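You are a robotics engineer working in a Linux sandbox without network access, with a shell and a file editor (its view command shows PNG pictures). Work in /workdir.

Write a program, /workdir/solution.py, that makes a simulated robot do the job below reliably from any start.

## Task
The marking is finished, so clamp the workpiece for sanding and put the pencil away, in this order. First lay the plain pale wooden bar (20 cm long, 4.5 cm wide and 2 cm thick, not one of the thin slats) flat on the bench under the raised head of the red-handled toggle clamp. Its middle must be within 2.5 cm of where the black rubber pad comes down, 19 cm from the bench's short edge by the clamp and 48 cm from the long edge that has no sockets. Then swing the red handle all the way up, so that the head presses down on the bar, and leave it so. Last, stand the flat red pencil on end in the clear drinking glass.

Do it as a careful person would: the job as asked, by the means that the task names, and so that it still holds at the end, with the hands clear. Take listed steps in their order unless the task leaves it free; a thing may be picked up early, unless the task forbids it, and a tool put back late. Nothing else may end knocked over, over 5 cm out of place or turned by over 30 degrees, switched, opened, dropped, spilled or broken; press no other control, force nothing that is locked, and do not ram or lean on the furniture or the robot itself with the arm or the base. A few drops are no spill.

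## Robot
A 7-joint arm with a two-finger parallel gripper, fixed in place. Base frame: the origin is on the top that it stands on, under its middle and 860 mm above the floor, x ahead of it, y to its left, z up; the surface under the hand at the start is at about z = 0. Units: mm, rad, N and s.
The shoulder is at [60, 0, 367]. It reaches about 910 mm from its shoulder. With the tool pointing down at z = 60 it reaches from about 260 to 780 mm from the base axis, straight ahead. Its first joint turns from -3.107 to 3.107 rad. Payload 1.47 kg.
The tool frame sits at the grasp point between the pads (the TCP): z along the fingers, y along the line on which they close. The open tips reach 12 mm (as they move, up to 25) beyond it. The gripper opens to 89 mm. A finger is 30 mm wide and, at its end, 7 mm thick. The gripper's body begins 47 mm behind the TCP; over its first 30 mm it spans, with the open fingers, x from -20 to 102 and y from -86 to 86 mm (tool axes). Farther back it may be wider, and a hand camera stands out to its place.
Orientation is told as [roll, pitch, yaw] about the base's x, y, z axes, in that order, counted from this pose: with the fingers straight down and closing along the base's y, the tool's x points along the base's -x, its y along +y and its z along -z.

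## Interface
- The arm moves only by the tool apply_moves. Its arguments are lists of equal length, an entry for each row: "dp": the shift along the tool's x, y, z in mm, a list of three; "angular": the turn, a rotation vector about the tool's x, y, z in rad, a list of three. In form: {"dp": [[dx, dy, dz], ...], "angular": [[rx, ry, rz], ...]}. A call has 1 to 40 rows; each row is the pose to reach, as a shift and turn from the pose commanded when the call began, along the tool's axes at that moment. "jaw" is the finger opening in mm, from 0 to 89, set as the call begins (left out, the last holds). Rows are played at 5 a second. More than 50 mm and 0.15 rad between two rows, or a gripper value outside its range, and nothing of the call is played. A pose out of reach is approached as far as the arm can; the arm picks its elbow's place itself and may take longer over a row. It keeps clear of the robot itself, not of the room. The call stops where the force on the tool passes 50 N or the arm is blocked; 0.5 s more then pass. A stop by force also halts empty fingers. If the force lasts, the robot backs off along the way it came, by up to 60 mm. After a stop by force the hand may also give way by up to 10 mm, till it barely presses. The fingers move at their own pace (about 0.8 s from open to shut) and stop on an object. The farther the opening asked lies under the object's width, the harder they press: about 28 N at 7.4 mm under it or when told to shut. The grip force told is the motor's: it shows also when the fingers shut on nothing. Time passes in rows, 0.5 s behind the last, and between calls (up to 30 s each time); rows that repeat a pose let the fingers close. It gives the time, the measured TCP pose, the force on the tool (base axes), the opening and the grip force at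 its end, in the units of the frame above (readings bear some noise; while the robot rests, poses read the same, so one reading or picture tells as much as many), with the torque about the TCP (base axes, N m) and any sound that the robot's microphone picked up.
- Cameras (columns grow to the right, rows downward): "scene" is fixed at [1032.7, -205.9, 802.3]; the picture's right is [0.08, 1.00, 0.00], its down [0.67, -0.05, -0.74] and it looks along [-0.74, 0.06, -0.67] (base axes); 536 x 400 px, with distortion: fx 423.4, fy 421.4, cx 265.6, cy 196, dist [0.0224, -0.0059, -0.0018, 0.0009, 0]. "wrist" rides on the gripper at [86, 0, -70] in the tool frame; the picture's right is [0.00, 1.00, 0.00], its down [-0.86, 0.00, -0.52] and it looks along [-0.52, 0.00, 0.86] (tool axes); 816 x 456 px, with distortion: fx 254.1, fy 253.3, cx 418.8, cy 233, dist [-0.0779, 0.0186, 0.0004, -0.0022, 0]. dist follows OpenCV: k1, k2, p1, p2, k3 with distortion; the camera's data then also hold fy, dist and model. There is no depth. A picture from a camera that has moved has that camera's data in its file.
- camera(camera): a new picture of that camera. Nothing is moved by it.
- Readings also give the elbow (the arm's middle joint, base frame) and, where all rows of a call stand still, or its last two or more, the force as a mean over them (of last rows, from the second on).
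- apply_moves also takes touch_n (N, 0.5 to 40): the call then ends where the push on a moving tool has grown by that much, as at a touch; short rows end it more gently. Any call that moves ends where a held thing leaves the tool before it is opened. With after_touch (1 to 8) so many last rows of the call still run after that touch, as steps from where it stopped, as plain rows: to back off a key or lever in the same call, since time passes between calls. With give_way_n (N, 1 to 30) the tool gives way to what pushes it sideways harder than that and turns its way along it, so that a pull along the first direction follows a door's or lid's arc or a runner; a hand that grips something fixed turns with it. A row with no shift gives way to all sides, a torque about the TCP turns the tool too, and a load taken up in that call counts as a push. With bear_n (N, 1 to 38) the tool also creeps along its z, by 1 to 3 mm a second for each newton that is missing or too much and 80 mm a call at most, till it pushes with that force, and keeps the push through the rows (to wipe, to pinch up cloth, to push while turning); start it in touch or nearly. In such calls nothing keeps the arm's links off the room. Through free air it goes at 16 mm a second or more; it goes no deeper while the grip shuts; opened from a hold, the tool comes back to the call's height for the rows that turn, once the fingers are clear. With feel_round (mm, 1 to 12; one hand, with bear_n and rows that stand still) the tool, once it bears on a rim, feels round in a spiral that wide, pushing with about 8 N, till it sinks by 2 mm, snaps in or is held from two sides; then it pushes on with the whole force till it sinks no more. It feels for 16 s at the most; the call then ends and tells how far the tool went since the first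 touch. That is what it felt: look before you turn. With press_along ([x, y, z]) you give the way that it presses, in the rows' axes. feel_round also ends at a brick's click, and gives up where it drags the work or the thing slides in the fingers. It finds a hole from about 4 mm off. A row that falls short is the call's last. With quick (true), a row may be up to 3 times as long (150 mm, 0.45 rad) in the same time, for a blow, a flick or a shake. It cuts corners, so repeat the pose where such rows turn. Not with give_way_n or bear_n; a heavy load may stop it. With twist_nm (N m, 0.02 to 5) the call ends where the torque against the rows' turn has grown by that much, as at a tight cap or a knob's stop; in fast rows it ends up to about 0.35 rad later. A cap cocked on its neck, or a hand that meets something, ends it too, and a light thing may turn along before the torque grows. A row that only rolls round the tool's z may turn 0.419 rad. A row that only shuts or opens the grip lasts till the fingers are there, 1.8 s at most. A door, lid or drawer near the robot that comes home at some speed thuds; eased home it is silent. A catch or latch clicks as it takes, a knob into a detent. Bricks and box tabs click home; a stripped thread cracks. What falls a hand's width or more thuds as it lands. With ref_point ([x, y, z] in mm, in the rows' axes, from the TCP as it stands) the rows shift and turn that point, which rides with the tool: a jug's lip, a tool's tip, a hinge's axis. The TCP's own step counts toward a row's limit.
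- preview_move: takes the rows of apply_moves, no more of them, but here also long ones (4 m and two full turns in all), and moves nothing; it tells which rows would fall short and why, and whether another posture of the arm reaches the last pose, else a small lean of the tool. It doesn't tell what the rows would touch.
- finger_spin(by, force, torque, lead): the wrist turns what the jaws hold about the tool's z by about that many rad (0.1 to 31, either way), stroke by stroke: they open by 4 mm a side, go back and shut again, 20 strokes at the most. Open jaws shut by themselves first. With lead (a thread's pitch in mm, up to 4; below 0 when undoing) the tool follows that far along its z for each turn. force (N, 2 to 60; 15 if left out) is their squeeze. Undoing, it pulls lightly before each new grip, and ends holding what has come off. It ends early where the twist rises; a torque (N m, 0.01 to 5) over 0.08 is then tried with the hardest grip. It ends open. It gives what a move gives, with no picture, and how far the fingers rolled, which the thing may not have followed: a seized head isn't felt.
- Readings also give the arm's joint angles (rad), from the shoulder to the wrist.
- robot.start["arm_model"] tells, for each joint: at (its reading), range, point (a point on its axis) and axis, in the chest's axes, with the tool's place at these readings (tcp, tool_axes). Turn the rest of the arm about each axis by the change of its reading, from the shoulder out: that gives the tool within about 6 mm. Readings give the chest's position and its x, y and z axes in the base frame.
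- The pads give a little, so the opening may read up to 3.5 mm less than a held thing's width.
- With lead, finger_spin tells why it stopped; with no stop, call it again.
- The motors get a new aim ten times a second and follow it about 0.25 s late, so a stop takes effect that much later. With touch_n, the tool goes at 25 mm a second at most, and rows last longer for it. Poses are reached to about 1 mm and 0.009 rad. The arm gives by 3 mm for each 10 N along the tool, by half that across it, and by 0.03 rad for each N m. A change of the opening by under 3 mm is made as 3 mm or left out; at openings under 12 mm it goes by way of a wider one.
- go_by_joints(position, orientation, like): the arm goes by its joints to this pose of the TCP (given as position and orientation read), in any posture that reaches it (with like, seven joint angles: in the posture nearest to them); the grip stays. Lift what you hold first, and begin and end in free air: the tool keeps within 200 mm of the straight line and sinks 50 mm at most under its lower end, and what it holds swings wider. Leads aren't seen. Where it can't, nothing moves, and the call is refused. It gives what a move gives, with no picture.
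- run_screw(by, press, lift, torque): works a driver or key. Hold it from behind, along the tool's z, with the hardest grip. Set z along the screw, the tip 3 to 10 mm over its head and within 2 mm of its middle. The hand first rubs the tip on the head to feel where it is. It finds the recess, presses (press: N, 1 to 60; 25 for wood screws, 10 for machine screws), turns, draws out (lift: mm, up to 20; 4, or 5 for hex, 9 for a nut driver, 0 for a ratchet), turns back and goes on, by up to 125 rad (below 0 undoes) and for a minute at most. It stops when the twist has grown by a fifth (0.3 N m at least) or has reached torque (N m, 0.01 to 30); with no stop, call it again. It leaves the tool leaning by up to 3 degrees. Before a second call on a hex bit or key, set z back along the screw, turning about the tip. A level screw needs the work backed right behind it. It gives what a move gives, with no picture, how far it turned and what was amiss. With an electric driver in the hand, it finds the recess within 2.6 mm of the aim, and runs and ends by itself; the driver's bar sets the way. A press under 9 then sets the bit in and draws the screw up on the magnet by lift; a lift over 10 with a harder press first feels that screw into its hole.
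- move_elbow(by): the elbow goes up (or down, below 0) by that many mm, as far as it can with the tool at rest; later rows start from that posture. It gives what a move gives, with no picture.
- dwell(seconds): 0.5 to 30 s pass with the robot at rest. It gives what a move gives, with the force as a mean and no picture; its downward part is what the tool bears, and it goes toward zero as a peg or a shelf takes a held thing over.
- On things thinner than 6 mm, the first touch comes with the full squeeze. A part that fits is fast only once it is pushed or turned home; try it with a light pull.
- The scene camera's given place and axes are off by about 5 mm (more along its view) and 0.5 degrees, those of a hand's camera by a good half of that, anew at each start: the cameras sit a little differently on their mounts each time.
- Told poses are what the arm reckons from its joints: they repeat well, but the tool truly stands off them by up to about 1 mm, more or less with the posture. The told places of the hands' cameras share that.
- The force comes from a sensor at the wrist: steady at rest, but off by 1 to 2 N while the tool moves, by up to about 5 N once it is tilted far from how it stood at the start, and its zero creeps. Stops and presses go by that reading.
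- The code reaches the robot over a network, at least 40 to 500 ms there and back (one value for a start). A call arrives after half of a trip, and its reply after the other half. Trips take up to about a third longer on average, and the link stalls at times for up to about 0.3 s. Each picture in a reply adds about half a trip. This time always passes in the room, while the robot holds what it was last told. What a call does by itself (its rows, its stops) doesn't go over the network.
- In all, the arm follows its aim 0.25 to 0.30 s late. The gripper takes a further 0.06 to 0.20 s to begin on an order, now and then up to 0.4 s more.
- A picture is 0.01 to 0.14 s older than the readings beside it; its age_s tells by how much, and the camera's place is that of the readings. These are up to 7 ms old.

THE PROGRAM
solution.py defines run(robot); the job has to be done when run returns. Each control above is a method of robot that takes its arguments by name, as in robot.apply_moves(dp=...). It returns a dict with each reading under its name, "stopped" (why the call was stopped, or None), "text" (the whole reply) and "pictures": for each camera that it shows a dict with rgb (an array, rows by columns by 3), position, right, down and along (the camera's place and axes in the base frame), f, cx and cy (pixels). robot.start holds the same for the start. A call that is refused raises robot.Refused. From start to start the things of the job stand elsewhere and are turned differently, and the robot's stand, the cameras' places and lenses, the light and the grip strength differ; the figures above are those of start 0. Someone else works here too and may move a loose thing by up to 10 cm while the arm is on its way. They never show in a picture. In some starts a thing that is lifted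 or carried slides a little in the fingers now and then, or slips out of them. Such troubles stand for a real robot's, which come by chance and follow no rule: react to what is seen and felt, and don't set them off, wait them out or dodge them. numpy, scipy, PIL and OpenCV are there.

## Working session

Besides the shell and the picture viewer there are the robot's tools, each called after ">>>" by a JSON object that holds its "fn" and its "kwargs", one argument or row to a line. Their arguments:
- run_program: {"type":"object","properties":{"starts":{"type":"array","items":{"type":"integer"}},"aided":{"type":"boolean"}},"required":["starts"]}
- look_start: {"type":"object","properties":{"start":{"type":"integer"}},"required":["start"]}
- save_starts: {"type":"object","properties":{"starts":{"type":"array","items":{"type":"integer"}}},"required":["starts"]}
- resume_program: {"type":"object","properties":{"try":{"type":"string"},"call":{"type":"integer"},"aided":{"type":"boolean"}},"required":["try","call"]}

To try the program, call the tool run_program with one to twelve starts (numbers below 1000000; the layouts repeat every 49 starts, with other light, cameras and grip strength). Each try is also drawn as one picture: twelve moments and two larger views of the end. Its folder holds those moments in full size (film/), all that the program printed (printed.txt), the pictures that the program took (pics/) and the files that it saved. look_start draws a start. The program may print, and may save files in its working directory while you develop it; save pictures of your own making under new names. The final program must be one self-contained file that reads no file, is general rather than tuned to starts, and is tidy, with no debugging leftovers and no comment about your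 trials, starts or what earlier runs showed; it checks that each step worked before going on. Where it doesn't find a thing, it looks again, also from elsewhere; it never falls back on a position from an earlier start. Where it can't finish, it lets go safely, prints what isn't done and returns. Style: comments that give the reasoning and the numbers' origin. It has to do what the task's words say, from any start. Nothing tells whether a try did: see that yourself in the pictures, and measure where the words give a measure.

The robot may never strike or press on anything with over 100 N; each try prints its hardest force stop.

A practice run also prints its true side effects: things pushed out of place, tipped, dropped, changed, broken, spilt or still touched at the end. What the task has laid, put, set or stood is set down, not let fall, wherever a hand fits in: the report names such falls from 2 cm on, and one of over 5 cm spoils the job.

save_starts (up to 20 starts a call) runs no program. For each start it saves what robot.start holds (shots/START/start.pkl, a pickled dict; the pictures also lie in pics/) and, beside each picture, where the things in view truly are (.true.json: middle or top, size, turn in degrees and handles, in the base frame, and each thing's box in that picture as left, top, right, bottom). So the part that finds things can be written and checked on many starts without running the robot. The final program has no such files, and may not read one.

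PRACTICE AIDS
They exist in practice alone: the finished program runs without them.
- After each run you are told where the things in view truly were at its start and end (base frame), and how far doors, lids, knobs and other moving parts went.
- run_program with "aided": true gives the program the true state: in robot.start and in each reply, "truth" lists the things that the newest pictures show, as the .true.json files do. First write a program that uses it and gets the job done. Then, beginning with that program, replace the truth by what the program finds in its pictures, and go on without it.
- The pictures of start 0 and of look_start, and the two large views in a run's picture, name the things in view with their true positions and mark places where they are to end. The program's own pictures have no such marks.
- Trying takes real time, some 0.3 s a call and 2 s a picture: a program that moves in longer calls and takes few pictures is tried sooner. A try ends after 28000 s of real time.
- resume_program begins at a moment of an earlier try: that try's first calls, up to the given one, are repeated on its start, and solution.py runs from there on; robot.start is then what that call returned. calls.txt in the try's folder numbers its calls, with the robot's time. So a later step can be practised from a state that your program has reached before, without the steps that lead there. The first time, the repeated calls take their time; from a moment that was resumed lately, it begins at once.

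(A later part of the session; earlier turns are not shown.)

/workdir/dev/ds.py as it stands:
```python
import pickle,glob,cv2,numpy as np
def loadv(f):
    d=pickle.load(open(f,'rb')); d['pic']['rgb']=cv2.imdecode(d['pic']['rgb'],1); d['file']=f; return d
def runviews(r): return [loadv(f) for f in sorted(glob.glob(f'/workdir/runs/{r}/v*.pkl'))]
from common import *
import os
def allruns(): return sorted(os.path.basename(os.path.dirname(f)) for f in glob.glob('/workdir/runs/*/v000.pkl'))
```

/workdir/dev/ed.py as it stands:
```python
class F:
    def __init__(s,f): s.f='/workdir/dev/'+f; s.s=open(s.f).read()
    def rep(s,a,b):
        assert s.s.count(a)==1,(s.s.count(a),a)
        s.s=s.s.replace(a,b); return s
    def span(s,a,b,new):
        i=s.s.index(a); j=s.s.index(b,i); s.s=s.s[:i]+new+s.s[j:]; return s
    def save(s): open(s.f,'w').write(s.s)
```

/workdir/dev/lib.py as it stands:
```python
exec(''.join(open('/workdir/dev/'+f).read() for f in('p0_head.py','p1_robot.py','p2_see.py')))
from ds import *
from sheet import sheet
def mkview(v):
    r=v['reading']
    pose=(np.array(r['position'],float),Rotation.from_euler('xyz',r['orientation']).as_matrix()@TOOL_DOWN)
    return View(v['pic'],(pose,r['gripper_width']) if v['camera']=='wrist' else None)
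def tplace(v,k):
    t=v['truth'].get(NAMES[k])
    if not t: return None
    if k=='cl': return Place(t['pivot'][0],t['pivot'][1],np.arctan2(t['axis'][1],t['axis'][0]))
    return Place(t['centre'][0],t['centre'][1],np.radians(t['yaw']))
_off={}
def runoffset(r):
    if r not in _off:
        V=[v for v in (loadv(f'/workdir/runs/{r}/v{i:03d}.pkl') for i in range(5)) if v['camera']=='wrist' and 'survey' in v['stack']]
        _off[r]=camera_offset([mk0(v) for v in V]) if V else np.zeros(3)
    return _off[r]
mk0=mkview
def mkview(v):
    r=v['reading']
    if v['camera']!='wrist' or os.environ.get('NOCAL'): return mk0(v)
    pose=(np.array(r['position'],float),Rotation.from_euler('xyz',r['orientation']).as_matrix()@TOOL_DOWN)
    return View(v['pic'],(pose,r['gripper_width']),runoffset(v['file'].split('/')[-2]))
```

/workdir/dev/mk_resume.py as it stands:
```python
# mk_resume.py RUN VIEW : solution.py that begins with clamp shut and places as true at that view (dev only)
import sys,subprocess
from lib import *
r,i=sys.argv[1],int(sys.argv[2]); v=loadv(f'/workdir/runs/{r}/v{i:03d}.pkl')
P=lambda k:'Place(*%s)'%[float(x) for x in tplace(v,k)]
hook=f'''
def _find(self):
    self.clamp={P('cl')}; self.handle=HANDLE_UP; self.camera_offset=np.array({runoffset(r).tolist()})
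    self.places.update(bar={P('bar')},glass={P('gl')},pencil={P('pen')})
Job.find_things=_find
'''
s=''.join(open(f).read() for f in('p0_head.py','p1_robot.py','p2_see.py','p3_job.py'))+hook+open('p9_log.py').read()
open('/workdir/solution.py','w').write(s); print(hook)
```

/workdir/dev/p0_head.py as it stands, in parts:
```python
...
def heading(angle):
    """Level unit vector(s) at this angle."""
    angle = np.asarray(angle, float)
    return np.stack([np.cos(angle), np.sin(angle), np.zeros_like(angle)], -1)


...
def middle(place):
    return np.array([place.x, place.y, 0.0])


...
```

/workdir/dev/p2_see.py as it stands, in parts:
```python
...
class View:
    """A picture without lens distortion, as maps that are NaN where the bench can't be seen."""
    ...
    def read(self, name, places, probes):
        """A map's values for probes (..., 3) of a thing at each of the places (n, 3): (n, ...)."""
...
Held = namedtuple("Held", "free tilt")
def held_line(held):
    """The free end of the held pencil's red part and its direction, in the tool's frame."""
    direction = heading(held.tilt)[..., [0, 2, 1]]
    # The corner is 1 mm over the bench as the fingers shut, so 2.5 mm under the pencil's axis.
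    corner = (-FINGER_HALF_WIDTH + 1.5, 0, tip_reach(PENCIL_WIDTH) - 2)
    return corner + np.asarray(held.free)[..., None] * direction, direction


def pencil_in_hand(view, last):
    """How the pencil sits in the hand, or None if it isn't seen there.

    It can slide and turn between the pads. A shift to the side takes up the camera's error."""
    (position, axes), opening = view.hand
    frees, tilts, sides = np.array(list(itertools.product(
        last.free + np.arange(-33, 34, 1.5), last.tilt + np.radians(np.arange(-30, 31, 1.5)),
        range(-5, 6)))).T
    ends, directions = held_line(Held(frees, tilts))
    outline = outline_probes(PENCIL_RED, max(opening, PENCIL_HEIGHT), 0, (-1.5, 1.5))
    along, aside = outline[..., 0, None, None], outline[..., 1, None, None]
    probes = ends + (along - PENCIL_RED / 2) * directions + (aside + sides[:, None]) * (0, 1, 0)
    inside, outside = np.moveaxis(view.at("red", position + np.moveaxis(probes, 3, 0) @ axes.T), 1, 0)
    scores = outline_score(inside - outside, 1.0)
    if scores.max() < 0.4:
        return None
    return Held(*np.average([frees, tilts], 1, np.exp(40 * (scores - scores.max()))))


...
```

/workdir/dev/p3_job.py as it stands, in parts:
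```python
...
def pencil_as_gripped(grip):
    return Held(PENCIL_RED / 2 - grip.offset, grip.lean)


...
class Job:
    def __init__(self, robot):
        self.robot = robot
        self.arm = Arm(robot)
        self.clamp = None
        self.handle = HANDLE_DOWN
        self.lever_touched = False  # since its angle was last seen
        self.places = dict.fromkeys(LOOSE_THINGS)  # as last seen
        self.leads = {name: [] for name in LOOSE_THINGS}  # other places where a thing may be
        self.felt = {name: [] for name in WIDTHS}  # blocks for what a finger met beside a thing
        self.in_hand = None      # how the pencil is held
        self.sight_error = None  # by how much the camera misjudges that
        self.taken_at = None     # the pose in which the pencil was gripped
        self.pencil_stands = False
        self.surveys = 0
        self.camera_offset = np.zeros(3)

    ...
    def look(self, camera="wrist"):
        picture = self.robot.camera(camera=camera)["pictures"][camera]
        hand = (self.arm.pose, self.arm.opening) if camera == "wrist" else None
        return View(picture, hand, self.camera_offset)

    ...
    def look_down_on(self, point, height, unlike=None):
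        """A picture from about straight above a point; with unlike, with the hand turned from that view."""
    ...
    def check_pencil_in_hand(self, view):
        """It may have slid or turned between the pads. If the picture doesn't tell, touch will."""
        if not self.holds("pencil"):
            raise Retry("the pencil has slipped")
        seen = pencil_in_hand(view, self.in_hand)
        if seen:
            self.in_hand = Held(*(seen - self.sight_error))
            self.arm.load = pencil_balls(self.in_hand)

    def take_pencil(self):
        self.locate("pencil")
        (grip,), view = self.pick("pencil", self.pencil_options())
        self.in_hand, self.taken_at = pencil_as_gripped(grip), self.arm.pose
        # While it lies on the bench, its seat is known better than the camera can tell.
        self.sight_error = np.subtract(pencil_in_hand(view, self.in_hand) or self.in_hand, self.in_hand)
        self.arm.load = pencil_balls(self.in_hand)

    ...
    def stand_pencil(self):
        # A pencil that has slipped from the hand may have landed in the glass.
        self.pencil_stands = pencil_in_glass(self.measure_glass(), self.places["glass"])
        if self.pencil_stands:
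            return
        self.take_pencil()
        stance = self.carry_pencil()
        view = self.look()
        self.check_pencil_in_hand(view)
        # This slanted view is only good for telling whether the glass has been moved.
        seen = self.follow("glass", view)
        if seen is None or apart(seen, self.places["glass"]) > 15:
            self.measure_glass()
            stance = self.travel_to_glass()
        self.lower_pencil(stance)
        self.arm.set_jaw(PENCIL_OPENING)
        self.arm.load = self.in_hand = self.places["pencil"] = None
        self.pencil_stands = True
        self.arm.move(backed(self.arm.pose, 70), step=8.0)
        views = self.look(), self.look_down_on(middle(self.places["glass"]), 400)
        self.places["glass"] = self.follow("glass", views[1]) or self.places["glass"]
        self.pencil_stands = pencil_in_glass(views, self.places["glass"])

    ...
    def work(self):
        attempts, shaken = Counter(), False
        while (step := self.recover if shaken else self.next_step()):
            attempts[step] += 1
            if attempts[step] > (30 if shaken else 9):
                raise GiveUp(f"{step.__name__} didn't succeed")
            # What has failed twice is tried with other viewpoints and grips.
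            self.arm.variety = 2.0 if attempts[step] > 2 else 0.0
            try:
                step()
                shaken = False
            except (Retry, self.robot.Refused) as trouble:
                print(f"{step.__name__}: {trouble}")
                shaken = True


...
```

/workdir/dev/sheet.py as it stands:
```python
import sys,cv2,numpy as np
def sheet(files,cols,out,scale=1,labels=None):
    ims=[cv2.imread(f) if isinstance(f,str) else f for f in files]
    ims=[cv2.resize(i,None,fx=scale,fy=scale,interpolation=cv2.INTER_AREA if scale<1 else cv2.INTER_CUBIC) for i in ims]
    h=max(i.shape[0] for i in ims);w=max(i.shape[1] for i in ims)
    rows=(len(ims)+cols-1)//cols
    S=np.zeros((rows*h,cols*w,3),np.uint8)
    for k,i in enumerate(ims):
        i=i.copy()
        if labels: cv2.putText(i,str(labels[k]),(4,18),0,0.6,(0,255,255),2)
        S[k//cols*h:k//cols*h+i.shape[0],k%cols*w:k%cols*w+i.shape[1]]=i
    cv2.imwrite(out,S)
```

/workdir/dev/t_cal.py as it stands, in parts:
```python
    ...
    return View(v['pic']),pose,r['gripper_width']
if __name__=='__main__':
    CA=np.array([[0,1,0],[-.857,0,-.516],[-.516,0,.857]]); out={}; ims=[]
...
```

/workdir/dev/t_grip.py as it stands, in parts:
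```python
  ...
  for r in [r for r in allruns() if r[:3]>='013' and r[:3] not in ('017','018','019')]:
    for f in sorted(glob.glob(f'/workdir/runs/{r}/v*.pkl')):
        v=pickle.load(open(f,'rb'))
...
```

View /workdir/dev/a.png

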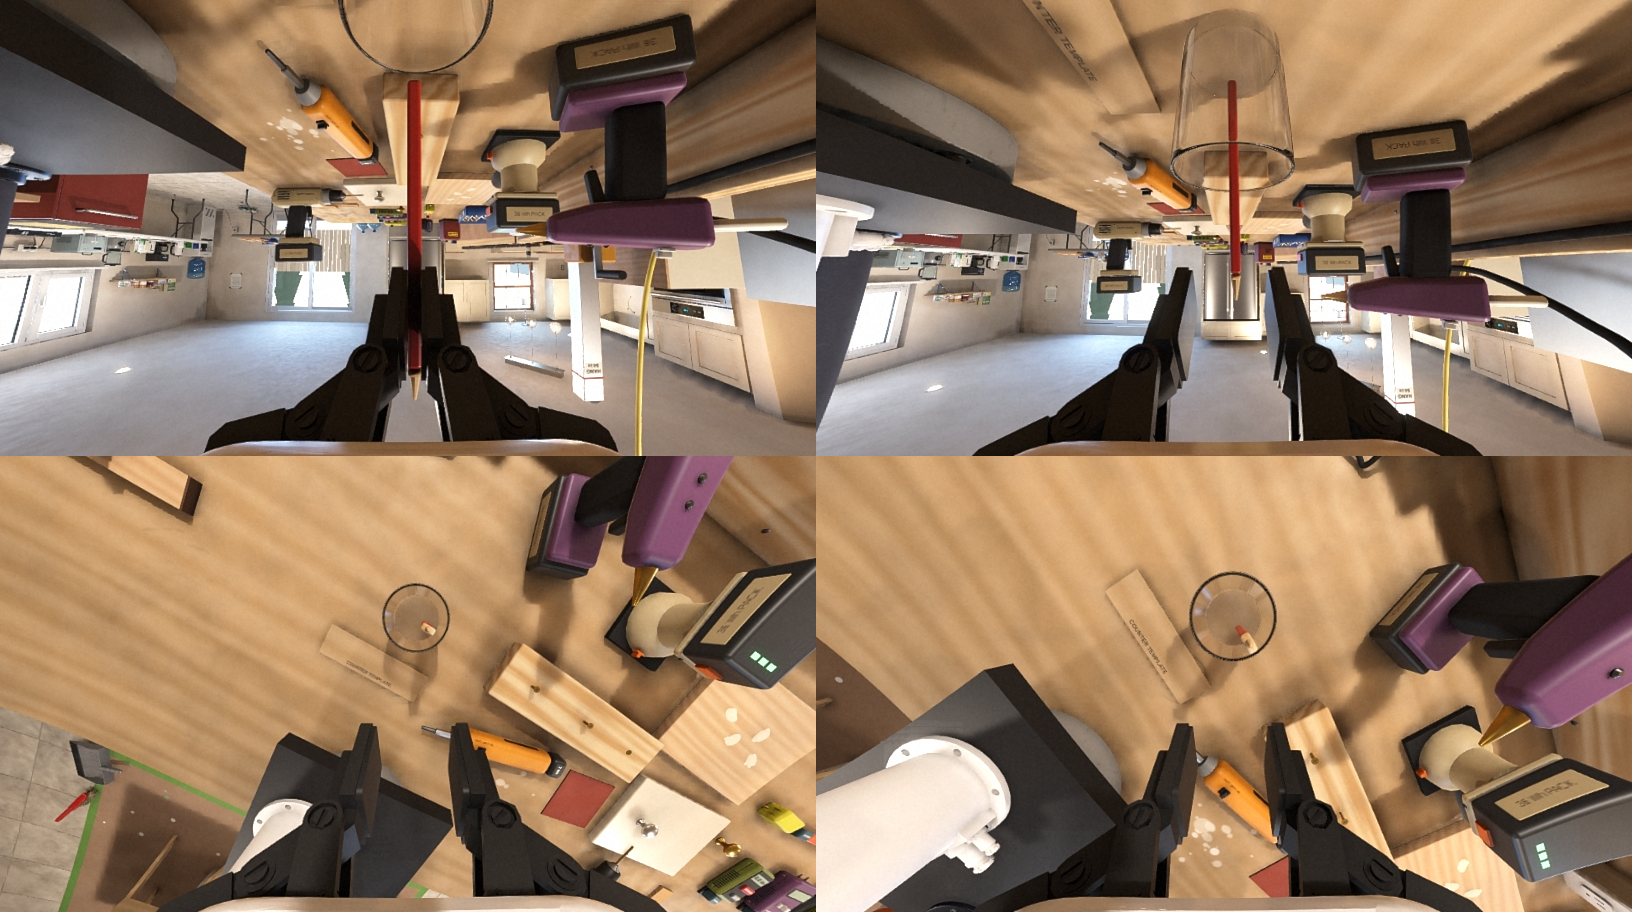

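```bash
cd /workdir/dev; python3 - <<'EOF'
from ed import F
f=F('p3_job.py')
f.rep('''        views = self.look(), self.look_down_on(middle(self.places["glass"]), 400)
''','''        # From straight above, an upright pencil would show nothing but its pale point.
        aside = middle(self.places["glass"]) + 130 * heading(stance[0])
        views = self.look(), self.look_down_on(aside, 380)
''').save()
EOF
python3 mk_resume.py 023_start347 6 >/dev/null; sed -n 144,148p ../runs/023_start347/calls.txt
```

```text
144 252.0 s apply_moves
145 252.1 s preview_move
146 254.4 s apply_moves
147 256.8 s go_by_joints
148 258.2 s go_by_joints
```

>>> {"fn": "resume_program", "kwargs": {
  "try": "023_start347",
  "call": 146,
  "aided": true
}}

```text
start 347: the program ran to its end; ended at 599 s after 211 calls; force stops 0; side effects: none; picture: runs/024_start347/film.png
truly, at the start (base frame, mm): burnt-ended scribe strip middle [238.0, -402.0, 10.0], turned 180.0 degrees; toggle clamp lever middle [510.0, -453.0, 80.0], turned to -0.0 degrees (shut 0.0, open 55.0); carpenter pencil middle [442.0, -45.0, 4.0], turned -59.0 degrees; tumbler middle [57.0, -357.0, 46.0], turned -169.0 degrees; countertop template strip middle [80.0, -263.0, 3.0], turned 180.0 degrees; battery charger middle [330.0, -600.0, 24.0], turned 180.0 degrees; charger cord middle [181.0, -595.0, 12.0]
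truly, at the end (base frame, mm): burnt-ended scribe strip middle [510.0, -349.0, 9.0], turned -180.0 degrees; fitter's bench top top [-250.0, -310.0, 0.0], turned 180.0 degrees; toggle clamp lever middle [510.0, -413.0, 83.0], turned to 54.1 degrees (shut 0.0, open 55.0); carpenter pencil middle [1.0, -176.0, 4.0], turned 63.0 degrees; tumbler middle [57.0, -357.0, 46.0], turned -169.0 degrees; screwdriver bit middle [-66.0, -220.0, 19.0], turned to 0.0 degrees (shut 0.0, open 360.0); screwdriver direction switch middle [-133.0, -232.0, 42.0], slid to 8.0 (shut 0.0, open 16.0); countertop template strip middle [80.0, -263.0, 3.0], turned 180.0 degrees; left cleat screw middle [-140.0, -359.0, 46.0], slid to 0.0 (shut 0.0, open 17.0); push-start screwdriver middle [-172.0, -243.0, 19.0], turned 7.0 degrees; middle cleat screw middle [-250.0, -355.0, 46.0], slid to 0.0 (shut 0.0, open 17.0); hot glue gun middle [-59.0, -562.0, 130.0], turned -160.0 degrees; glue gun switch middle [-46.0, -581.0, 211.0], slid to 0.0 (shut 0.0, open 12.0); screwdriver cell middle [-272.0, -264.0, 19.0], turned 12.0 degrees; island cleat middle [-250.0, -355.0, 19.0], turned 178.0 degrees; sander pack release button middle [-270.0, -482.0, 128.0], slid to -0.0 (shut 0.0, open 3.0)
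truly, parts that move: toggle clamp lever turns from 0 (shut) to 55 (open) degrees: -0 at the start, -0 to 54.1 on the way, 54.1 at the end; glue gun switch slides from 0 (shut) to 12 (open) mm: 0 at the start, 0 to 0 on the way, 0 at the end; outlet reset button slides from 0 (shut) to 3 (open) mm: -0 at the start, -0 to -0 on the way, -0 at the end; outlet test button slides from 0 (shut) to 3 (open) mm: -0 at the start, -0 to -0 on the way, -0 at the end; screwdriver bit turns from 0 (shut) to 360 (open) degrees: 0 at the start, 0 to 0 on the way, 0 at the end; screwdriver direction switch slides from 0 (shut) to 16 (open) mm: 8 at the start, 8 to 8 on the way, 8 at the end; hot glue gun trigger turns from 0 (shut) to 18 (open) degrees: -0 at the start, -0 to -0 on the way, -0 at the end; left cleat screw slides from 0 (shut) to 17 (open) mm: 0 at the start, 0 to 0 on the way, 0 at the end
pencil: stopped in row 10: the held thing left the tool; the commanded pose is now the measured one
stand_pencil: stopped in row 10: the held thing left the tool; the commanded pose is now the measured one
stand_pencil: stopped in row 7: the held thing left the tool; the commanded pose is now the measured one
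  #147 stand_pencil/take_pencil/locate/see_close/look_down_on/begin/travel go_by_joints REFUSED it found no way there; nothing moved
stand_pencil: no way that is in reach and clear
stand_pencil: no way that is in reach and clear
stand_pencil: no way that is in reach and clear
stand_pencil: no way that is in reach and clear
  #202 stand_pencil/measure_glass/locate/see_close/look_down_on/begin/travel go_by_joints REFUSED it found no way there; nothing moved
stand_pencil: no way that is in reach and clear
Giving up: stand_pencil didn't succeed
Not done: standing the pencil in the glass
cpu 41
```

```bash
cd /workdir/dev; grep -E "carry_pencil|^[a-z]|lower_pencil|pick/set_jaw.*w=(6|7|13|14)\." ../runs/024_start347/log.txt | cut -c1-175; python3 - <<'EOF'
from lib import *
last=None
for f in sorted(glob.glob('/workdir/runs/024_start347/v*.pkl')):
    v=pickle.load(open(f,'rb')); t=v['truth'].get(NAMES['pen'])
    if t and t!=last: print(f[-8:],v['call'],v['stack'][-30:],t['centre'],t['yaw'],t['tilt'])
    last=t
EOF
cat t_slips.py
```

```text
  #23 stand_pencil/take_pencil/pick/set_jaw apply t=293.7 p=[381.8, -242.5, 30.1] F=[0.0, -0.7, 0.0] w=7.2 q=[-1.1, 0.8, 0.3, 2.0, 0.1, 1.0, -2.7]  
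  #26 stand_pencil/carry_pencil apply t=298.1 p=[382.2, -242.8, 50.3] F=[-0.1, -0.6, -0.4] w=7.2 q=[-1.1, 0.7, 0.3, 2.0, 0.2, 1.0, -2.7]  
  #27 stand_pencil/carry_pencil apply t=300.7 p=[258.3, -337.4, 51.6] F=[0.0, -0.4, -0.2] w=0.0 q=[-1.4, 0.6, 0.2, 2.1, 0.4, 0.9, -2.7]  stopped in row 10: the held thing left
stand_pencil: stopped in row 10: the held thing left the tool; the commanded pose is now the measured one
  #51 stand_pencil/take_pencil/pick/set_jaw apply t=336.9 p=[304.7, -297.2, 30.4] F=[0.0, -0.6, 0.0] w=6.8 q=[-1.3, 0.7, 0.2, 2.1, 0.4, 0.9, -2.7]  
  #54 stand_pencil/carry_pencil apply t=340.9 p=[304.3, -296.7, 50.6] F=[0.0, -0.4, -0.5] w=6.8 q=[-1.3, 0.6, 0.2, 2.1, 0.4, 0.9, -2.7]  
  #55 stand_pencil/carry_pencil apply t=343.4 p=[208.8, -372.5, 50.7] F=[-0.1, -0.4, -0.2] w=0.0 q=[-1.5, 0.6, 0.1, 2.1, 0.6, 0.9, -2.7]  stopped in row 10: the held thing lef
stand_pencil: stopped in row 10: the held thing left the tool; the commanded pose is now the measured one
  #81 stand_pencil/take_pencil/pick/set_jaw apply t=383.4 p=[241.0, -343.5, 30.3] F=[-0.1, -0.7, 0.0] w=6.8 q=[-1.5, 0.7, 0.2, 2.1, 0.5, 0.8, -2.7]  
  #84 stand_pencil/carry_pencil apply t=387.2 p=[240.8, -343.4, 50.3] F=[-0.2, -0.5, -0.2] w=6.8 q=[-1.5, 0.6, 0.2, 2.1, 0.5, 0.9, -2.7]  
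  #85 stand_pencil/carry_pencil apply t=389.1 p=[243.7, -254.2, 51.2] F=[-0.1, -0.4, -0.2] w=0.0 q=[-1.5, 0.5, 0.2, 2.5, 0.6, 0.7, -2.8]  stopped in row 7: the held thing left
stand_pencil: stopped in row 7: the held thing left the tool; the commanded pose is now the measured one
  #109 stand_pencil/take_pencil/pick/set_jaw apply t=420.9 p=[300.8, -209.5, 29.8] F=[0.4, 0.3, 0.4] w=7.2 q=[0.5, 0.7, -0.8, 2.6, -0.5, 0.2, 2.4]  
  #112 stand_pencil/carry_pencil apply t=424.8 p=[300.1, -209.6, 50.6] F=[0.4, 0.1, 0.1] w=7.2 q=[0.5, 0.6, -0.8, 2.7, -0.5, 0.3, 2.4]  
  #113 stand_pencil/carry_pencil apply t=433.5 p=[141.5, -378.7, 153.9] F=[0.5, -0.7, -0.1] w=6.8 q=[-1.0, 0.5, -0.1, 2.0, -0.6, 1.3, -0.4]  
  #114 stand_pencil/carry_pencil apply t=435.1 p=[142.0, -377.7, 239.7] F=[0.3, -0.7, -0.6] w=6.8 q=[-1.0, 0.3, -0.1, 2.0, -0.5, 1.5, -0.5]  
  #116 stand_pencil/lower_pencil apply t=438.6 p=[60.7, -357.2, 280.1] F=[0.3, -0.4, -0.2] w=6.8 q=[-1.1, -0.1, -0.2, 2.3, -0.5, 1.3, -0.8]  
  #117 stand_pencil/lower_pencil/look PIC v025 wrist
  #118 stand_pencil/lower_pencil apply t=440.0 p=[58.4, -355.5, 294.6] F=[0.3, -0.4, -0.3] w=6.8 q=[-1.1, -0.2, -0.2, 2.3, -0.5, 1.3, -0.8]  
  #119 stand_pencil/lower_pencil/feel_down apply t=448.7 p=[58.6, -356.2, 216.9] F=[0.3, -0.3, 0.1] w=6.8 q=[-1.1, -0.0, -0.2, 2.4, -0.5, 1.1, -0.7]  
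  #120 stand_pencil/lower_pencil/feel_down apply t=449.9 p=[58.2, -355.5, 213.5] F=[-0.2, -0.1, 0.8] w=6.8 q=[-1.1, -0.0, -0.2, 2.4, -0.5, 1.1, -0.7]  stopped in row 3: the fo
  #121 stand_pencil/lower_pencil apply t=451.1 p=[58.2, -355.7, 213.5] F=[-0.1, 0.0, 0.5] w=6.8 q=[-1.1, -0.0, -0.2, 2.4, -0.5, 1.1, -0.7]  stopped in row 2: the force on the 
  #122 stand_pencil/lower_pencil/feel_down apply t=452.2 p=[58.3, -356.0, 213.5] F=[-0.3, -0.2, 1.0] w=6.8 q=[-1.1, -0.0, -0.2, 2.4, -0.5, 1.1, -0.7]  stopped in row 2: the fo
stand_pencil: no way that is in reach and clear
stand_pencil: no way that is in reach and clear
stand_pencil: no way that is in reach and clear
stand_pencil: no way that is in reach and clear
stand_pencil: no way that is in reach and clear
v000.pkl 3 te/see_close/look_down_on/look [376.0, -195.0, 7.0] -80.0 90
v005.pkl 24 d_pencil/take_pencil/pick/look [374.0, -195.0, 7.0] -80.0 91
v006.pkl 32 te/see_close/look_down_on/look [318.0, -252.0, 7.0] -102.0 90
v011.pkl 52 d_pencil/take_pencil/pick/look [316.0, -252.0, 7.0] -104.0 91
v012.pkl 61 te/see_close/look_down_on/look [271.0, -302.0, 7.0] -122.0 90
v017.pkl 82 d_pencil/take_pencil/pick/look [269.0, -301.0, 7.0] -123.0 91
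v018.pkl 90 te/see_close/look_down_on/look [270.0, -251.0, 7.0] -123.0 90
v023.pkl 110 d_pencil/take_pencil/pick/look [272.0, -253.0, 7.0] -124.0 89
v024.pkl 115 stand_pencil/look [124.0, -373.0, 186.0] -20.0 90
v025.pkl 117 stand_pencil/lower_pencil/look [58.0, -356.0, 224.0] -15.0 90
v026.pkl 125 stand_pencil/look [1.0, -176.0, 4.0] 63.0 0
import glob,re,os
for f in sorted(glob.glob('/workdir/runs/*/log.txt')):
    L=open(f).read().split('\n'); out=[]; t0=None
    for i,l in enumerate(L):
        m=re.search(r'#(\d+) (\S+) (\w+) t=([\d.]+) p=\[(.*?)\].* w=([\d.]+)',l)
        if not m: continue
        t=float(m[4]); w=float(m[6]); p=[float(x) for x in m[5].split(',')]
        if 'pick/set_jaw' in m[2] and (abs(w-14)<3 or abs(w-44)<3) and 'feel_down' in ''.join(L[i-3:i]): t0=t;p0=p;what='pen' if w<20 else 'bar'; path=0; pl=p
        elif t0:
            path+=sum((a-b)**2 for a,b in zip(p,pl))**.5; pl=p
            if 'left the tool' in l or (w<5): out.append(f'{what} SLIP dt={t-t0:.1f} dz={p[2]-p0[2]:.0f} path={path:.0f}'); t0=None
            elif 'set_jaw' in m[2]: out.append(f'{what} ok {t-t0:.0f}s'); t0=None
    print(os.path.basename(os.path.dirname(f))[1:],' | '.join(out))
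```

```bash
cd /workdir/dev; python3 - <<'EOF'
from lib import *
V=[loadv(f'/workdir/runs/024_start347/v{i:03d}.pkl') for i in range(23,27)]
for v in V:
    print(v['stack'][-50:],v['truth'][NAMES['pen']],v['reading']['grasp_force'],v['reading']['position'],v['reading']['orientation'])
    view=mk0(v); view=View(v['pic'],view.hand,np.array([0,2.5,5.5]))
    if view.hand[1]<10: print(pencil_in_hand(view,Held(120.5,np.radians(35))))
for r,i in (('023_start347',5),('023_start347',11),('024_start347',5),('024_start347',11),('022_start347',26),('022_start148',19)):
    v=loadv(f'/workdir/runs/{r}/v{i:03d}.pkl'); print(r,i,v['reading']['gripper_width'],v['reading']['grasp_force'])
ims=[cv2.resize(v['pic']['rgb'][...,::-1],(816,456)) for v in V]
cv2.imwrite('a.png',np.vstack([np.hstack(ims[:2]),np.hstack(ims[2:])]))
EOF
```

```text
stand_pencil/take_pencil/pick/look {'name': 'carpenter pencil', 'centre': [272.0, -253.0, 7.0], 'size': [145.0, 14.0, 7.0], 'yaw': -124.0, 'tilt': 89, 'foot_top_z': [0.0, 14.0]} 28.2 [300.8, -209.5, 29.8] [0.004, 0.611, 0.985]
Held(free=np.float64(119.6428280463571), tilt=np.float64(0.5117347933593545))
stand_pencil/look {'name': 'carpenter pencil', 'centre': [124.0, -373.0, 186.0], 'size': [145.0, 14.0, 7.0], 'yaw': -20.0, 'tilt': 90, 'foot_top_z': [113.0, 259.0]} 27.9 [142.0, -377.7, 239.7] [0.007, -0.874, 2.869]
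Held(free=np.float64(121.46264317709152), tilt=np.float64(0.5565983783732279))
stand_pencil/lower_pencil/look {'name': 'carpenter pencil', 'centre': [58.0, -356.0, 224.0], 'size': [145.0, 14.0, 7.0], 'yaw': -15.0, 'tilt': 90, 'foot_top_z': [153.0, 294.0]} 28.2 [60.7, -357.2, 280.1] [-0.002, -0.6, 2.88]
Held(free=np.float64(118.94760659073691), tilt=np.float64(0.5241507075742606))
stand_pencil/look {'name': 'carpenter pencil', 'centre': [1.0, -176.0, 4.0], 'size': [145.0, 14.0, 7.0], 'yaw': 63.0, 'tilt': 0, 'foot_top_z': [0.0, 7.0]} 0.0 [91.0, -364.1, 275.1] [-0.002, -0.506, 2.883]
023_start347 5 6.8 28.3
023_start347 11 6.8 27.9
024_start347 5 7.2 28.2
024_start347 11 6.8 27.7
022_start347 26 14.0 27.5
022_start148 19 14.0 28.3
```

View /workdir/dev/a.png

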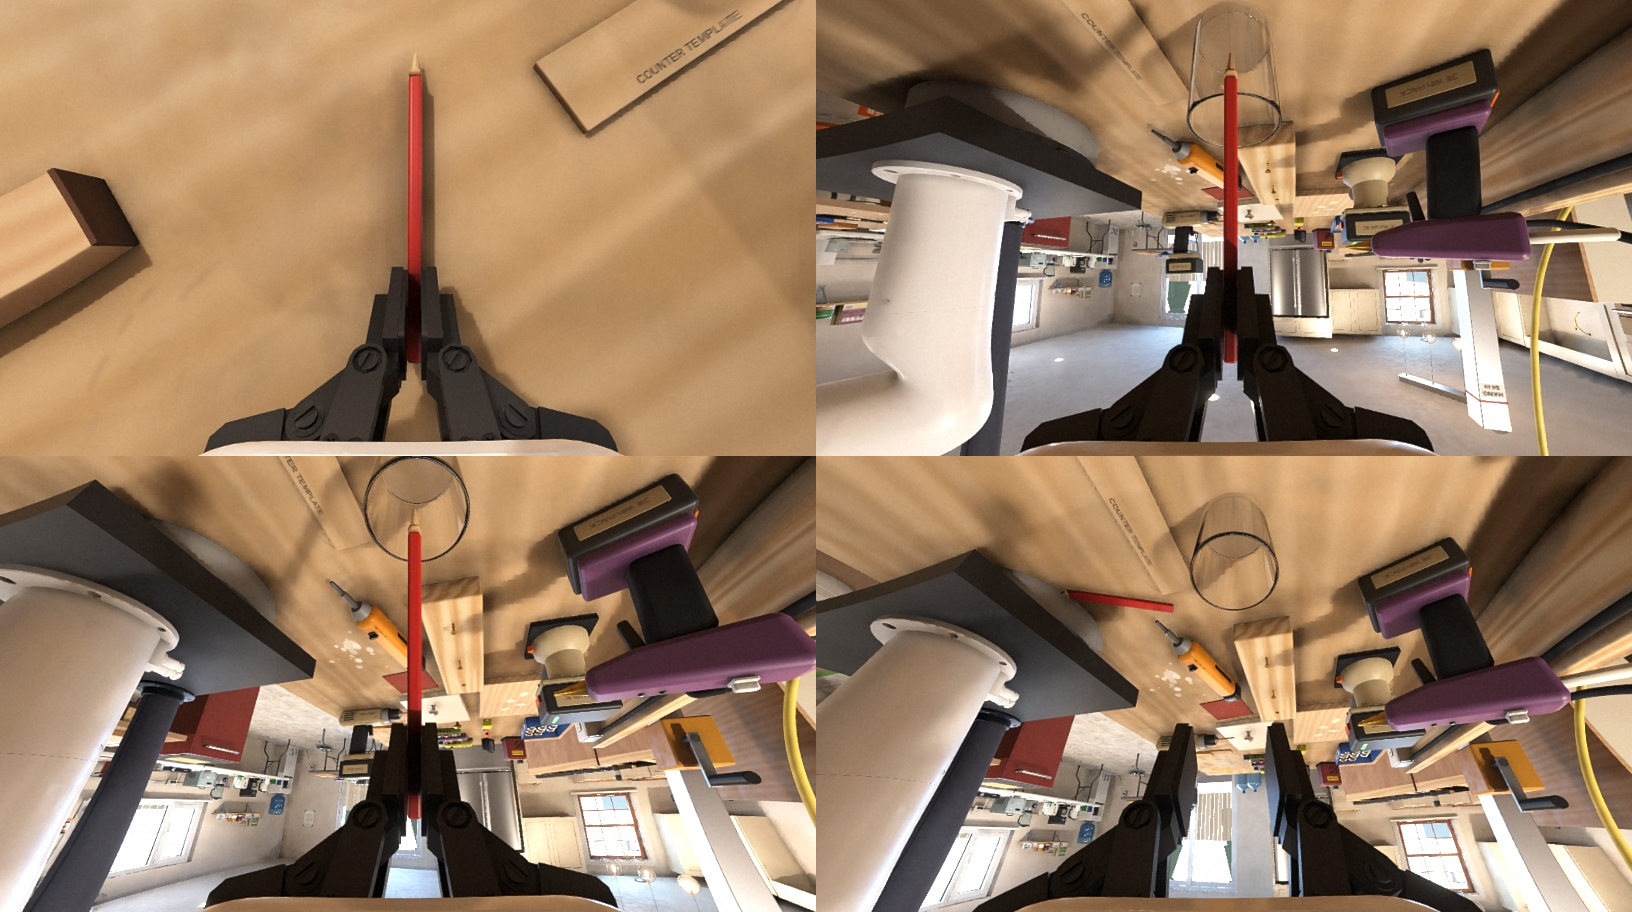

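```bash
cd /workdir/dev; cat t_hand.py; python3 - <<'EOF'
from lib import *
V=[loadv(f'/workdir/runs/024_start347/v{i:03d}.pkl') for i in range(23,26)]
h=Held(120.5,np.radians(35)); e=None
for v in V:
    s=pencil_in_hand(mk0(v),h); print(s and (round(s.free,1),round(np.degrees(s.tilt),1)))
    if e is None: e=np.subtract(s or h,h)
    elif s: h=Held(*(s-e))
EOF
```

```text
from lib import *
import time,sys
R,U=float(sys.argv[1]),float(sys.argv[2])
for r in allruns():
    V=runviews(r); out=[]
    for i,v in enumerate(V):
        st=v['stack']
        if st in('take_pencil/look','stand_pencil/look') and abs(v['reading']['gripper_width']-14)<4:
            view=mkview(v); pose=view.hand[0]
            if st=='take_pencil/look': nom=Held(120.5,np.arcsin(pose[1][2,0]))
            t=v['truth'][NAMES['pen']]
            s,m=pencil_in_hand(view,nom,R,U)
            if st=='take_pencil/look': m0=m; out.append(f"| s{s:.2f} abs {m.free-nom.free:+.0f} {np.degrees(m.tilt-nom.tilt):+.0f}d"); continue
            def f(h):
                e,d=held_line(h); c=pose[0]+pose[1]@(e-d*72.5); dd=pose[1]@d; n=pose[1]@np.cross((0,1,0),d)
                return f"{(c-t['centre'])@dd:+.0f},{(c-t['centre'])@n:+.0f},{np.degrees(np.arcsin(abs(dd[2])))-t.get('tilt',0):+.0f}d"
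            out.append(f"[s{s:.2f} {f(Held(*(np.array(nom)+m-m0)))} was {f(nom)}]")
    if out: print(r[2:],*out)
(np.float64(112.4), np.float64(20.9))
(np.float64(131.6), np.float64(36.5))
(np.float64(144.1), np.float64(42.0))
```

```bash
cd /workdir/dev; cat > t_hand2.py <<'EOF'
# true change of the pencil's seat since the grip vs estimate
import sys
from lib import *
_off['023_start347']=_off['024_start347']=np.array([0,2.5,5.5])
def seqs():
    for r in [r for r in allruns() if r[:3]>='013' and r[:3] not in ('017','018','019')]:
        seq=None
        for f in sorted(glob.glob(f'/workdir/runs/{r}/v*.pkl')):
            v=pickle.load(open(f,'rb')); st=v['stack']
            if not 5<v['reading']['gripper_width']<17 or 'survey' in st or 'look_down_on' in st: continue
            if 'take_pencil/pick' in st:
                if seq and len(seq)>1: yield r,seq
                seq=[f]
            elif seq: seq.append(f)
        if seq and len(seq)>1: yield r,seq
if __name__=='__main__':
  for r,seq in seqs():
    out=[]
    for k,f in enumerate(seq):
        v=loadv(f); view=mkview(v); pose=view.hand[0]; t=v['truth'][NAMES['pen']]
        c=(np.array(t['centre'])-pose[0])@pose[1]
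        if k==0:
            h=nom=Held(120.5,np.arcsin(pose[1][2,0])); c0=c; e=np.subtract(pencil_in_hand(view,h) or h,h); d=held_line(h)[1]; n=np.cross(d,(0,1,0)); out.append(f'w{view.hand[1]:.0f} e{e[0]:+.0f},{np.degrees(e[1]):+.0f}d'); continue
        s=pencil_in_hand(view,h)
        if s: h=Held(*(s-e))
        dd=pose[1]@d; ext=np.diff(t['foot_top_z'])[0]
        out.append(f"[true {(c-c0)@d:+.0f},{(c-c0)@n:+.0f} est {h.free-nom.free:+.0f},{np.degrees(h.tilt-nom.tilt):+.0f}d{'' if s else ' NONE'}]")
    print(r[1:].replace('start',''),*out)
EOF
OMP_NUM_THREADS=1 python3 t_hand2.py
```

```text
Traceback (most recent call last):
  File "/workdir/dev/t_hand2.py", line 4, in <module>
    _off['023_start347']=_off['024_start347']=np.array([0,2.5,5.5])
    ^^^^
NameError: name '_off' is not defined
```

```bash
cd /workdir/dev; sed -i 's/^from lib import \*$/from lib import *\nfrom lib import _off/' t_hand2.py; OMP_NUM_THREADS=1 python3 t_hand2.py
```

```text
13_0 w14 e+3,-0d [true +0,-0 est +0,-0d] [true +0,+4 est +0,+4d] [true +1,+2 est +1,+5d] [true +1,+2 est +0,+5d]
13_5 w14 e-4,+0d [true -0,+1 est -0,-0d] [true -2,+1 est +1,+1d] [true -3,+4 est +0,+5d] [true -3,+4 est +0,+5d]
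13_9 w14 e-1,+0d [true +0,+0 est -0,+0d] [true -0,+0 est +1,+1d] [true -0,+3 est +0,+4d] [true -1,+3 est -0,+4d]
14_10 w14 e-1,+0d [true -0,+1 est +0,+1d] [true -0,+0 est -0,+1d] [true -0,+1 est -0,+1d] [true -0,+1 est -0,+1d]
14_11 w14 e+4,+0d [true -0,+0 est +0,-0d] [true -0,+0 est +1,+1d] [true +0,+1 est +1,+1d] [true -0,+1 est +1,+1d]
14_12 w14 e-1,+0d [true -0,+1 est -0,+0d] [true +0,+1 est +0,+1d] [true -0,-0 est +1,+1d] [true +0,-1 est +0,+1d]
14_13 w14 e-1,+1d [true +1,+1 est +0,+0d] [true +1,+1 est -1,+0d] [true +2,+1 est +0,+2d] [true +1,+2 est +0,+2d]
14_16 w14 e-10,+0d [true -0,+1 est +1,+1d]
14_16 w14 e-10,+0d [true +0,-0 est +0,+0d]
14_2 w14 e+3,+0d [true +0,+0 est +0,+0d] [true +1,+2 est -1,+2d] [true +2,+4 est +2,+4d] [true +2,+4 est +2,+4d]
15_16 w14 e-0,-0d [true -1,+2 est -1,+2d] [true -1,+2 est -1,+3d]
15_17 w14 e-2,+0d [true +0,-0 est -1,+0d] [true +0,-0 est -1,+1d]
15_20 w14 e-3,+0d [true +1,+0 est +1,+1d] [true +2,+1 est +2,+1d]
15_21 w14 e+0,+0d [true -0,-0 est -2,-0d] [true -0,+0 est -1,+0d]
15_23 w14 e-4,+1d [true -0,-0 est +0,+1d] [true +0,+1 est +1,+2d]
15_26 w14 e-2,-0d [true -0,+1 est -1,+1d] [true -1,+1 est -1,+1d]
16_1 w14 e+1,+0d [true +0,+0 est +1,+1d] [true +0,+1 est +1,+1d]
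16_14 w14 e+2,+1d [true +0,+6 est -1,+6d] [true -0,+6 est -1,+6d]
16_15 w14 e+0,+0d [true -1,+3 est +4,+5d] [true -1,+2 est +2,+4d]
16_18 w14 e+0,+1d [true +0,-0 est -2,-0d] [true -0,+0 est -2,-1d]
16_19 w14 e-1,+1d [true -1,+0 est +0,+0d] [true -0,+0 est +0,+0d]
16_22 w14 e+2,+1d [true -0,+1 est -2,-1d] [true -1,+1 est -2,-0d]
16_23 w14 e-1,+1d [true -1,+0 est -0,+1d] [true +0,-0 est +1,+1d]
16_3 w14 e+0,-0d [true -0,+0 est -0,+1d] [true -0,+1 est -0,+1d]
16_4 w14 e+1,+0d [true +0,+0 est -1,-0d] [true -0,+0 est -0,+0d]
16_6 w14 e+1,-0d [true +0,+0 est +1,+2d] [true +1,+1 est +1,+2d]
16_7 w14 e+1,-0d [true +1,+4 est +2,+7d] [true +1,+4 est +1,+6d]
16_8 w14 e-1,+0d [true +0,+1 est -1,+1d] [true -1,+1 est -1,+1d]
20_14 w14 e-1,+1d [true +1,+1 est +2,+1d] [true +1,+1 est +2,+1d]
20_24 w14 e+1,+1d [true -0,+1 est +1,+1d] [true -1,+0 est +1,+1d]
20_25 w14 e+6,+1d [true +0,+0 est -0,+0d] [true -0,+0 est -0,-0d]
20_27 w14 e+0,+1d [true -0,+1 est -1,+1d] [true -1,+1 est -2,+0d]
20_28 w14 e+2,+0d [true +0,+0 est -0,+0d] [true -0,+0 est -0,+0d]
20_29 w14 e+2,-0d [true -1,-0 est -1,+0d] [true -1,-0 est -1,+0d]
20_30 w14 e-2,+0d [true +1,-0 est +1,+2d] [true +1,-0 est +1,+1d]
20_31 w14 e+0,-0d [true -1,-0 est -1,+1d] [true -0,-1 est -1,+0d]
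20_32 w14 e+0,+0d [true +0,+0 est -1,-1d] [true -0,+0 est -0,-0d]
20_33 w14 e+3,-0d [true -0,+2 est +1,+3d] [true -0,+3 est +0,+3d]
20_34 w14 e+1,+0d [true -0,+1 est +1,+2d] [true +0,+0 est +2,+1d]
20_35 w14 e+2,+0d [true +1,+3 est +0,+3d] [true +1,+2 est -0,+3d]
21_49 w14 e+3,-1d [true -1,+2 est +0,+2d] [true +0,+1 est +1,+2d]
21_51 w14 e+1,-0d [true -0,+0 est +1,+1d] [true +0,+1 est +1,+2d]
21_54 w14 e-1,+0d [true -0,+2 est -1,+1d] [true -1,+2 est -2,+2d]
21_58 w14 e-1,+0d [true +0,+1 est +0,+2d] [true +1,+2 est +1,+2d]
21_59 w14 e-0,-0d [true +1,+0 est -0,+1d] [true +1,+1 est -0,+1d]
21_60 w14 e-1,+0d [true +0,-0 est -0,+0d] [true +0,+0 est -0,+1d]
21_61 w14 e+0,+0d [true -0,+1 est +0,+0d NONE] [true +0,+1 est +0,+0d NONE]
21_61 w14 e-2,+1d [true +0,-0 est -1,-0d] [true -0,+1 est +0,+0d]
21_62 w14 e+0,+0d [true +1,+4 est -2,+4d] [true +1,+4 est -1,+4d]
21_65 w14 e+1,+0d [true +0,+5 est -1,+6d] [true +0,+6 est -1,+5d]
21_66 w14 e+1,-0d [true +3,+5 est +3,+6d] [true +2,+4 est +3,+6d]
21_69 w14 e-0,+0d [true -0,+1 est -0,+1d] [true +0,+1 est +0,+1d]
21_70 w14 e-0,-0d [true +1,+1 est -1,-0d] [true +0,+1 est -2,-1d]
22_1142 w14 e-0,+1d [true +1,+0 est -1,+0d] [true +1,+1 est -1,+0d]
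22_1439 w14 e-8,+1d [true -0,-0 est -0,+0d] [true -0,+0 est -0,+0d]
22_148 w14 e-1,+0d [true -1,+1 est -1,-0d] [true -1,+1 est -1,+0d]
22_1538 w14 e+0,+0d [true -0,+7 est +0,+8d] [true +1,+7 est +0,+8d]
22_1839 w14 e+2,+0d [true -1,+1 est +0,+1d] [true +0,+0 est -0,+1d]
22_248 w14 e-0,+0d [true +0,+0 est -0,+1d] [true -1,+0 est -1,+1d]
22_545 w14 e-2,-0d [true -0,-0 est -2,-0d] [true -0,-0 est -2,-0d]
22_61 w14 e+2,+1d [true +1,+1 est -0,+0d] [true +0,+1 est +0,+0d]
22_644 w14 e+1,+0d [true +2,+1 est +1,+1d] [true +2,+0 est +1,+0d]
22_841 w14 e-0,-0d [true -0,+3 est +1,+4d] [true +2,+4 est +3,+4d]
22_945 w14 e-1,+1d [true +0,+0 est -1,+1d] [true +2,+1 est +1,+1d]
23_347 w7 e-5,-8d [true -0,-0 est -5,-2d] [true +2,-1 est -3,-0d]
24_347 w7 e-1,-6d [true -0,+0 est +2,+3d] [true -1,-0 est -1,+1d]
```

```bash
cd /workdir/dev; cp p2_see.py p2_see.v4; python3 - <<'EOF'
from ed import F
f=F('p2_see.py')
f.span('''def pencil_in_hand(view, last):''','''    ends, directions = held_line(Held''','''def pencil_in_hand(view, gripped):
    """How the pencil that was gripped like this sits in the hand now, or None if it isn't seen.

    It can slide and turn between the pads. A shift to the side takes up the camera's error."""
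    (position, axes), opening = view.hand
    slides, turns, sides = np.array(list(itertools.product(
        np.arange(-33, 34, 1.5), np.radians(np.arange(-30, 31, 1.5)), range(-5, 6)))).T
    frees, tilts = gripped.free + slides, gripped.tilt + turns
''')
f.rep('''    return Held(*np.average([frees, tilts], 1, np.exp(40 * (scores - scores.max()))))
''','''    # One camera hardly tells a longer, farther end from a shorter, nearer one, so of the seats that
    # fit, those within about 10 mm and 8 degrees of the first count most.
    weights = np.exp(40 * scores - 0.5 * (slides / 10) ** 2 - 0.5 * (turns / np.radians(8)) ** 2)
    return Held(*np.average([frees, tilts], 1, weights))
''').save()
f=F('p3_job.py')
f.rep('''        self.in_hand = None      # how the pencil is held
        self.sight_error = None  # by how much the camera misjudges that
''','''        self.in_hand = None      # how the pencil is held
        self.as_gripped = None   # how it was held at first
        self.sight_error = None  # by how much the camera misjudged that
''')
f.rep("seen = pencil_in_hand(view, self.in_hand)\n","seen = pencil_in_hand(view, self.as_gripped)\n")
f.rep('''        self.in_hand, self.taken_at = pencil_as_gripped(grip), self.arm.pose
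''','''        self.in_hand = self.as_gripped = pencil_as_gripped(grip)
        self.taken_at = self.arm.pose
''')
f.rep("(30 if shaken else 9)","(40 if shaken else 12)")
f.save()
EOF
cat > t_hand3.py <<'EOF'
from t_hand2 import *
from lib import _off,mk0
old={}; exec(''.join(open('/workdir/dev/'+f).read() for f in('p0_head.py','p1_robot.py','p2_see.v4')),old)
rng=np.random.default_rng(1); R=[]
for r,seq in seqs():
    if r<'016' : continue
    V=[loadv(f) for f in seq]
    for mis in (0,1):
        off=runoffset(r)+(np.array([0,-2.5,-5.5]) if r[:3] in('023','024') else rng.normal(size=3)*3)*mis
        views=[View(v['pic'],mk0(v).hand,off) for v in V]
        for ver,fn in enumerate((old['pencil_in_hand'],pencil_in_hand)):
            for k,(v,view) in enumerate(zip(V,views)):
                pose=view.hand[0]; c=(np.array(v['truth'][NAMES['pen']]['centre'])-pose[0])@pose[1]
                if k==0:
                    h=nom=Held(120.5,np.arcsin(pose[1][2,0])); c0=c; e=np.subtract(fn(view,h) or h,h); d=held_line(h)[1]; n=np.cross(d,(0,1,0)); continue
                s=fn(view,nom if ver else h)
                if s: h=Held(*(s-e))
                R.append((view.hand[1]<10,mis,ver,h.free-nom.free-(c-c0)@d,np.degrees(h.tilt-nom.tilt)-1.15*(c-c0)@n))
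R=np.array(R,float)
for edge,mis,ver in itertools.product((0,1),repeat=3):
    A=R[(R[:,:3]==(edge,mis,ver)).all(1),3:]; print('edge' if edge else 'flat','miscal' if mis else 'cal','new' if ver else 'old',len(A),'rms',np.sqrt((A**2).mean(0)).round(1),'max',np.abs(A).max(0).round(1))
EOF
OMP_NUM_THREADS=1 python3 t_hand3.py
```

```text
flat cal old 96 rms [1.1 0.9] max [4.4 2.8]
flat cal new 96 rms [1.  0.8] max [2.6 2. ]
flat miscal old 96 rms [1.7 1.3] max [6.8 4.5]
flat miscal new 96 rms [1.1 0.9] max [2.7 2.1]
edge cal old 4 rms [3.7 1.4] max [5.  2.2]
edge cal new 4 rms [1.6 0.8] max [2.5 1. ]
edge miscal old 4 rms [18.9 13.3] max [32.4 21.5]
edge miscal new 4 rms [5.9 5.2] max [8.8 7.5]
```

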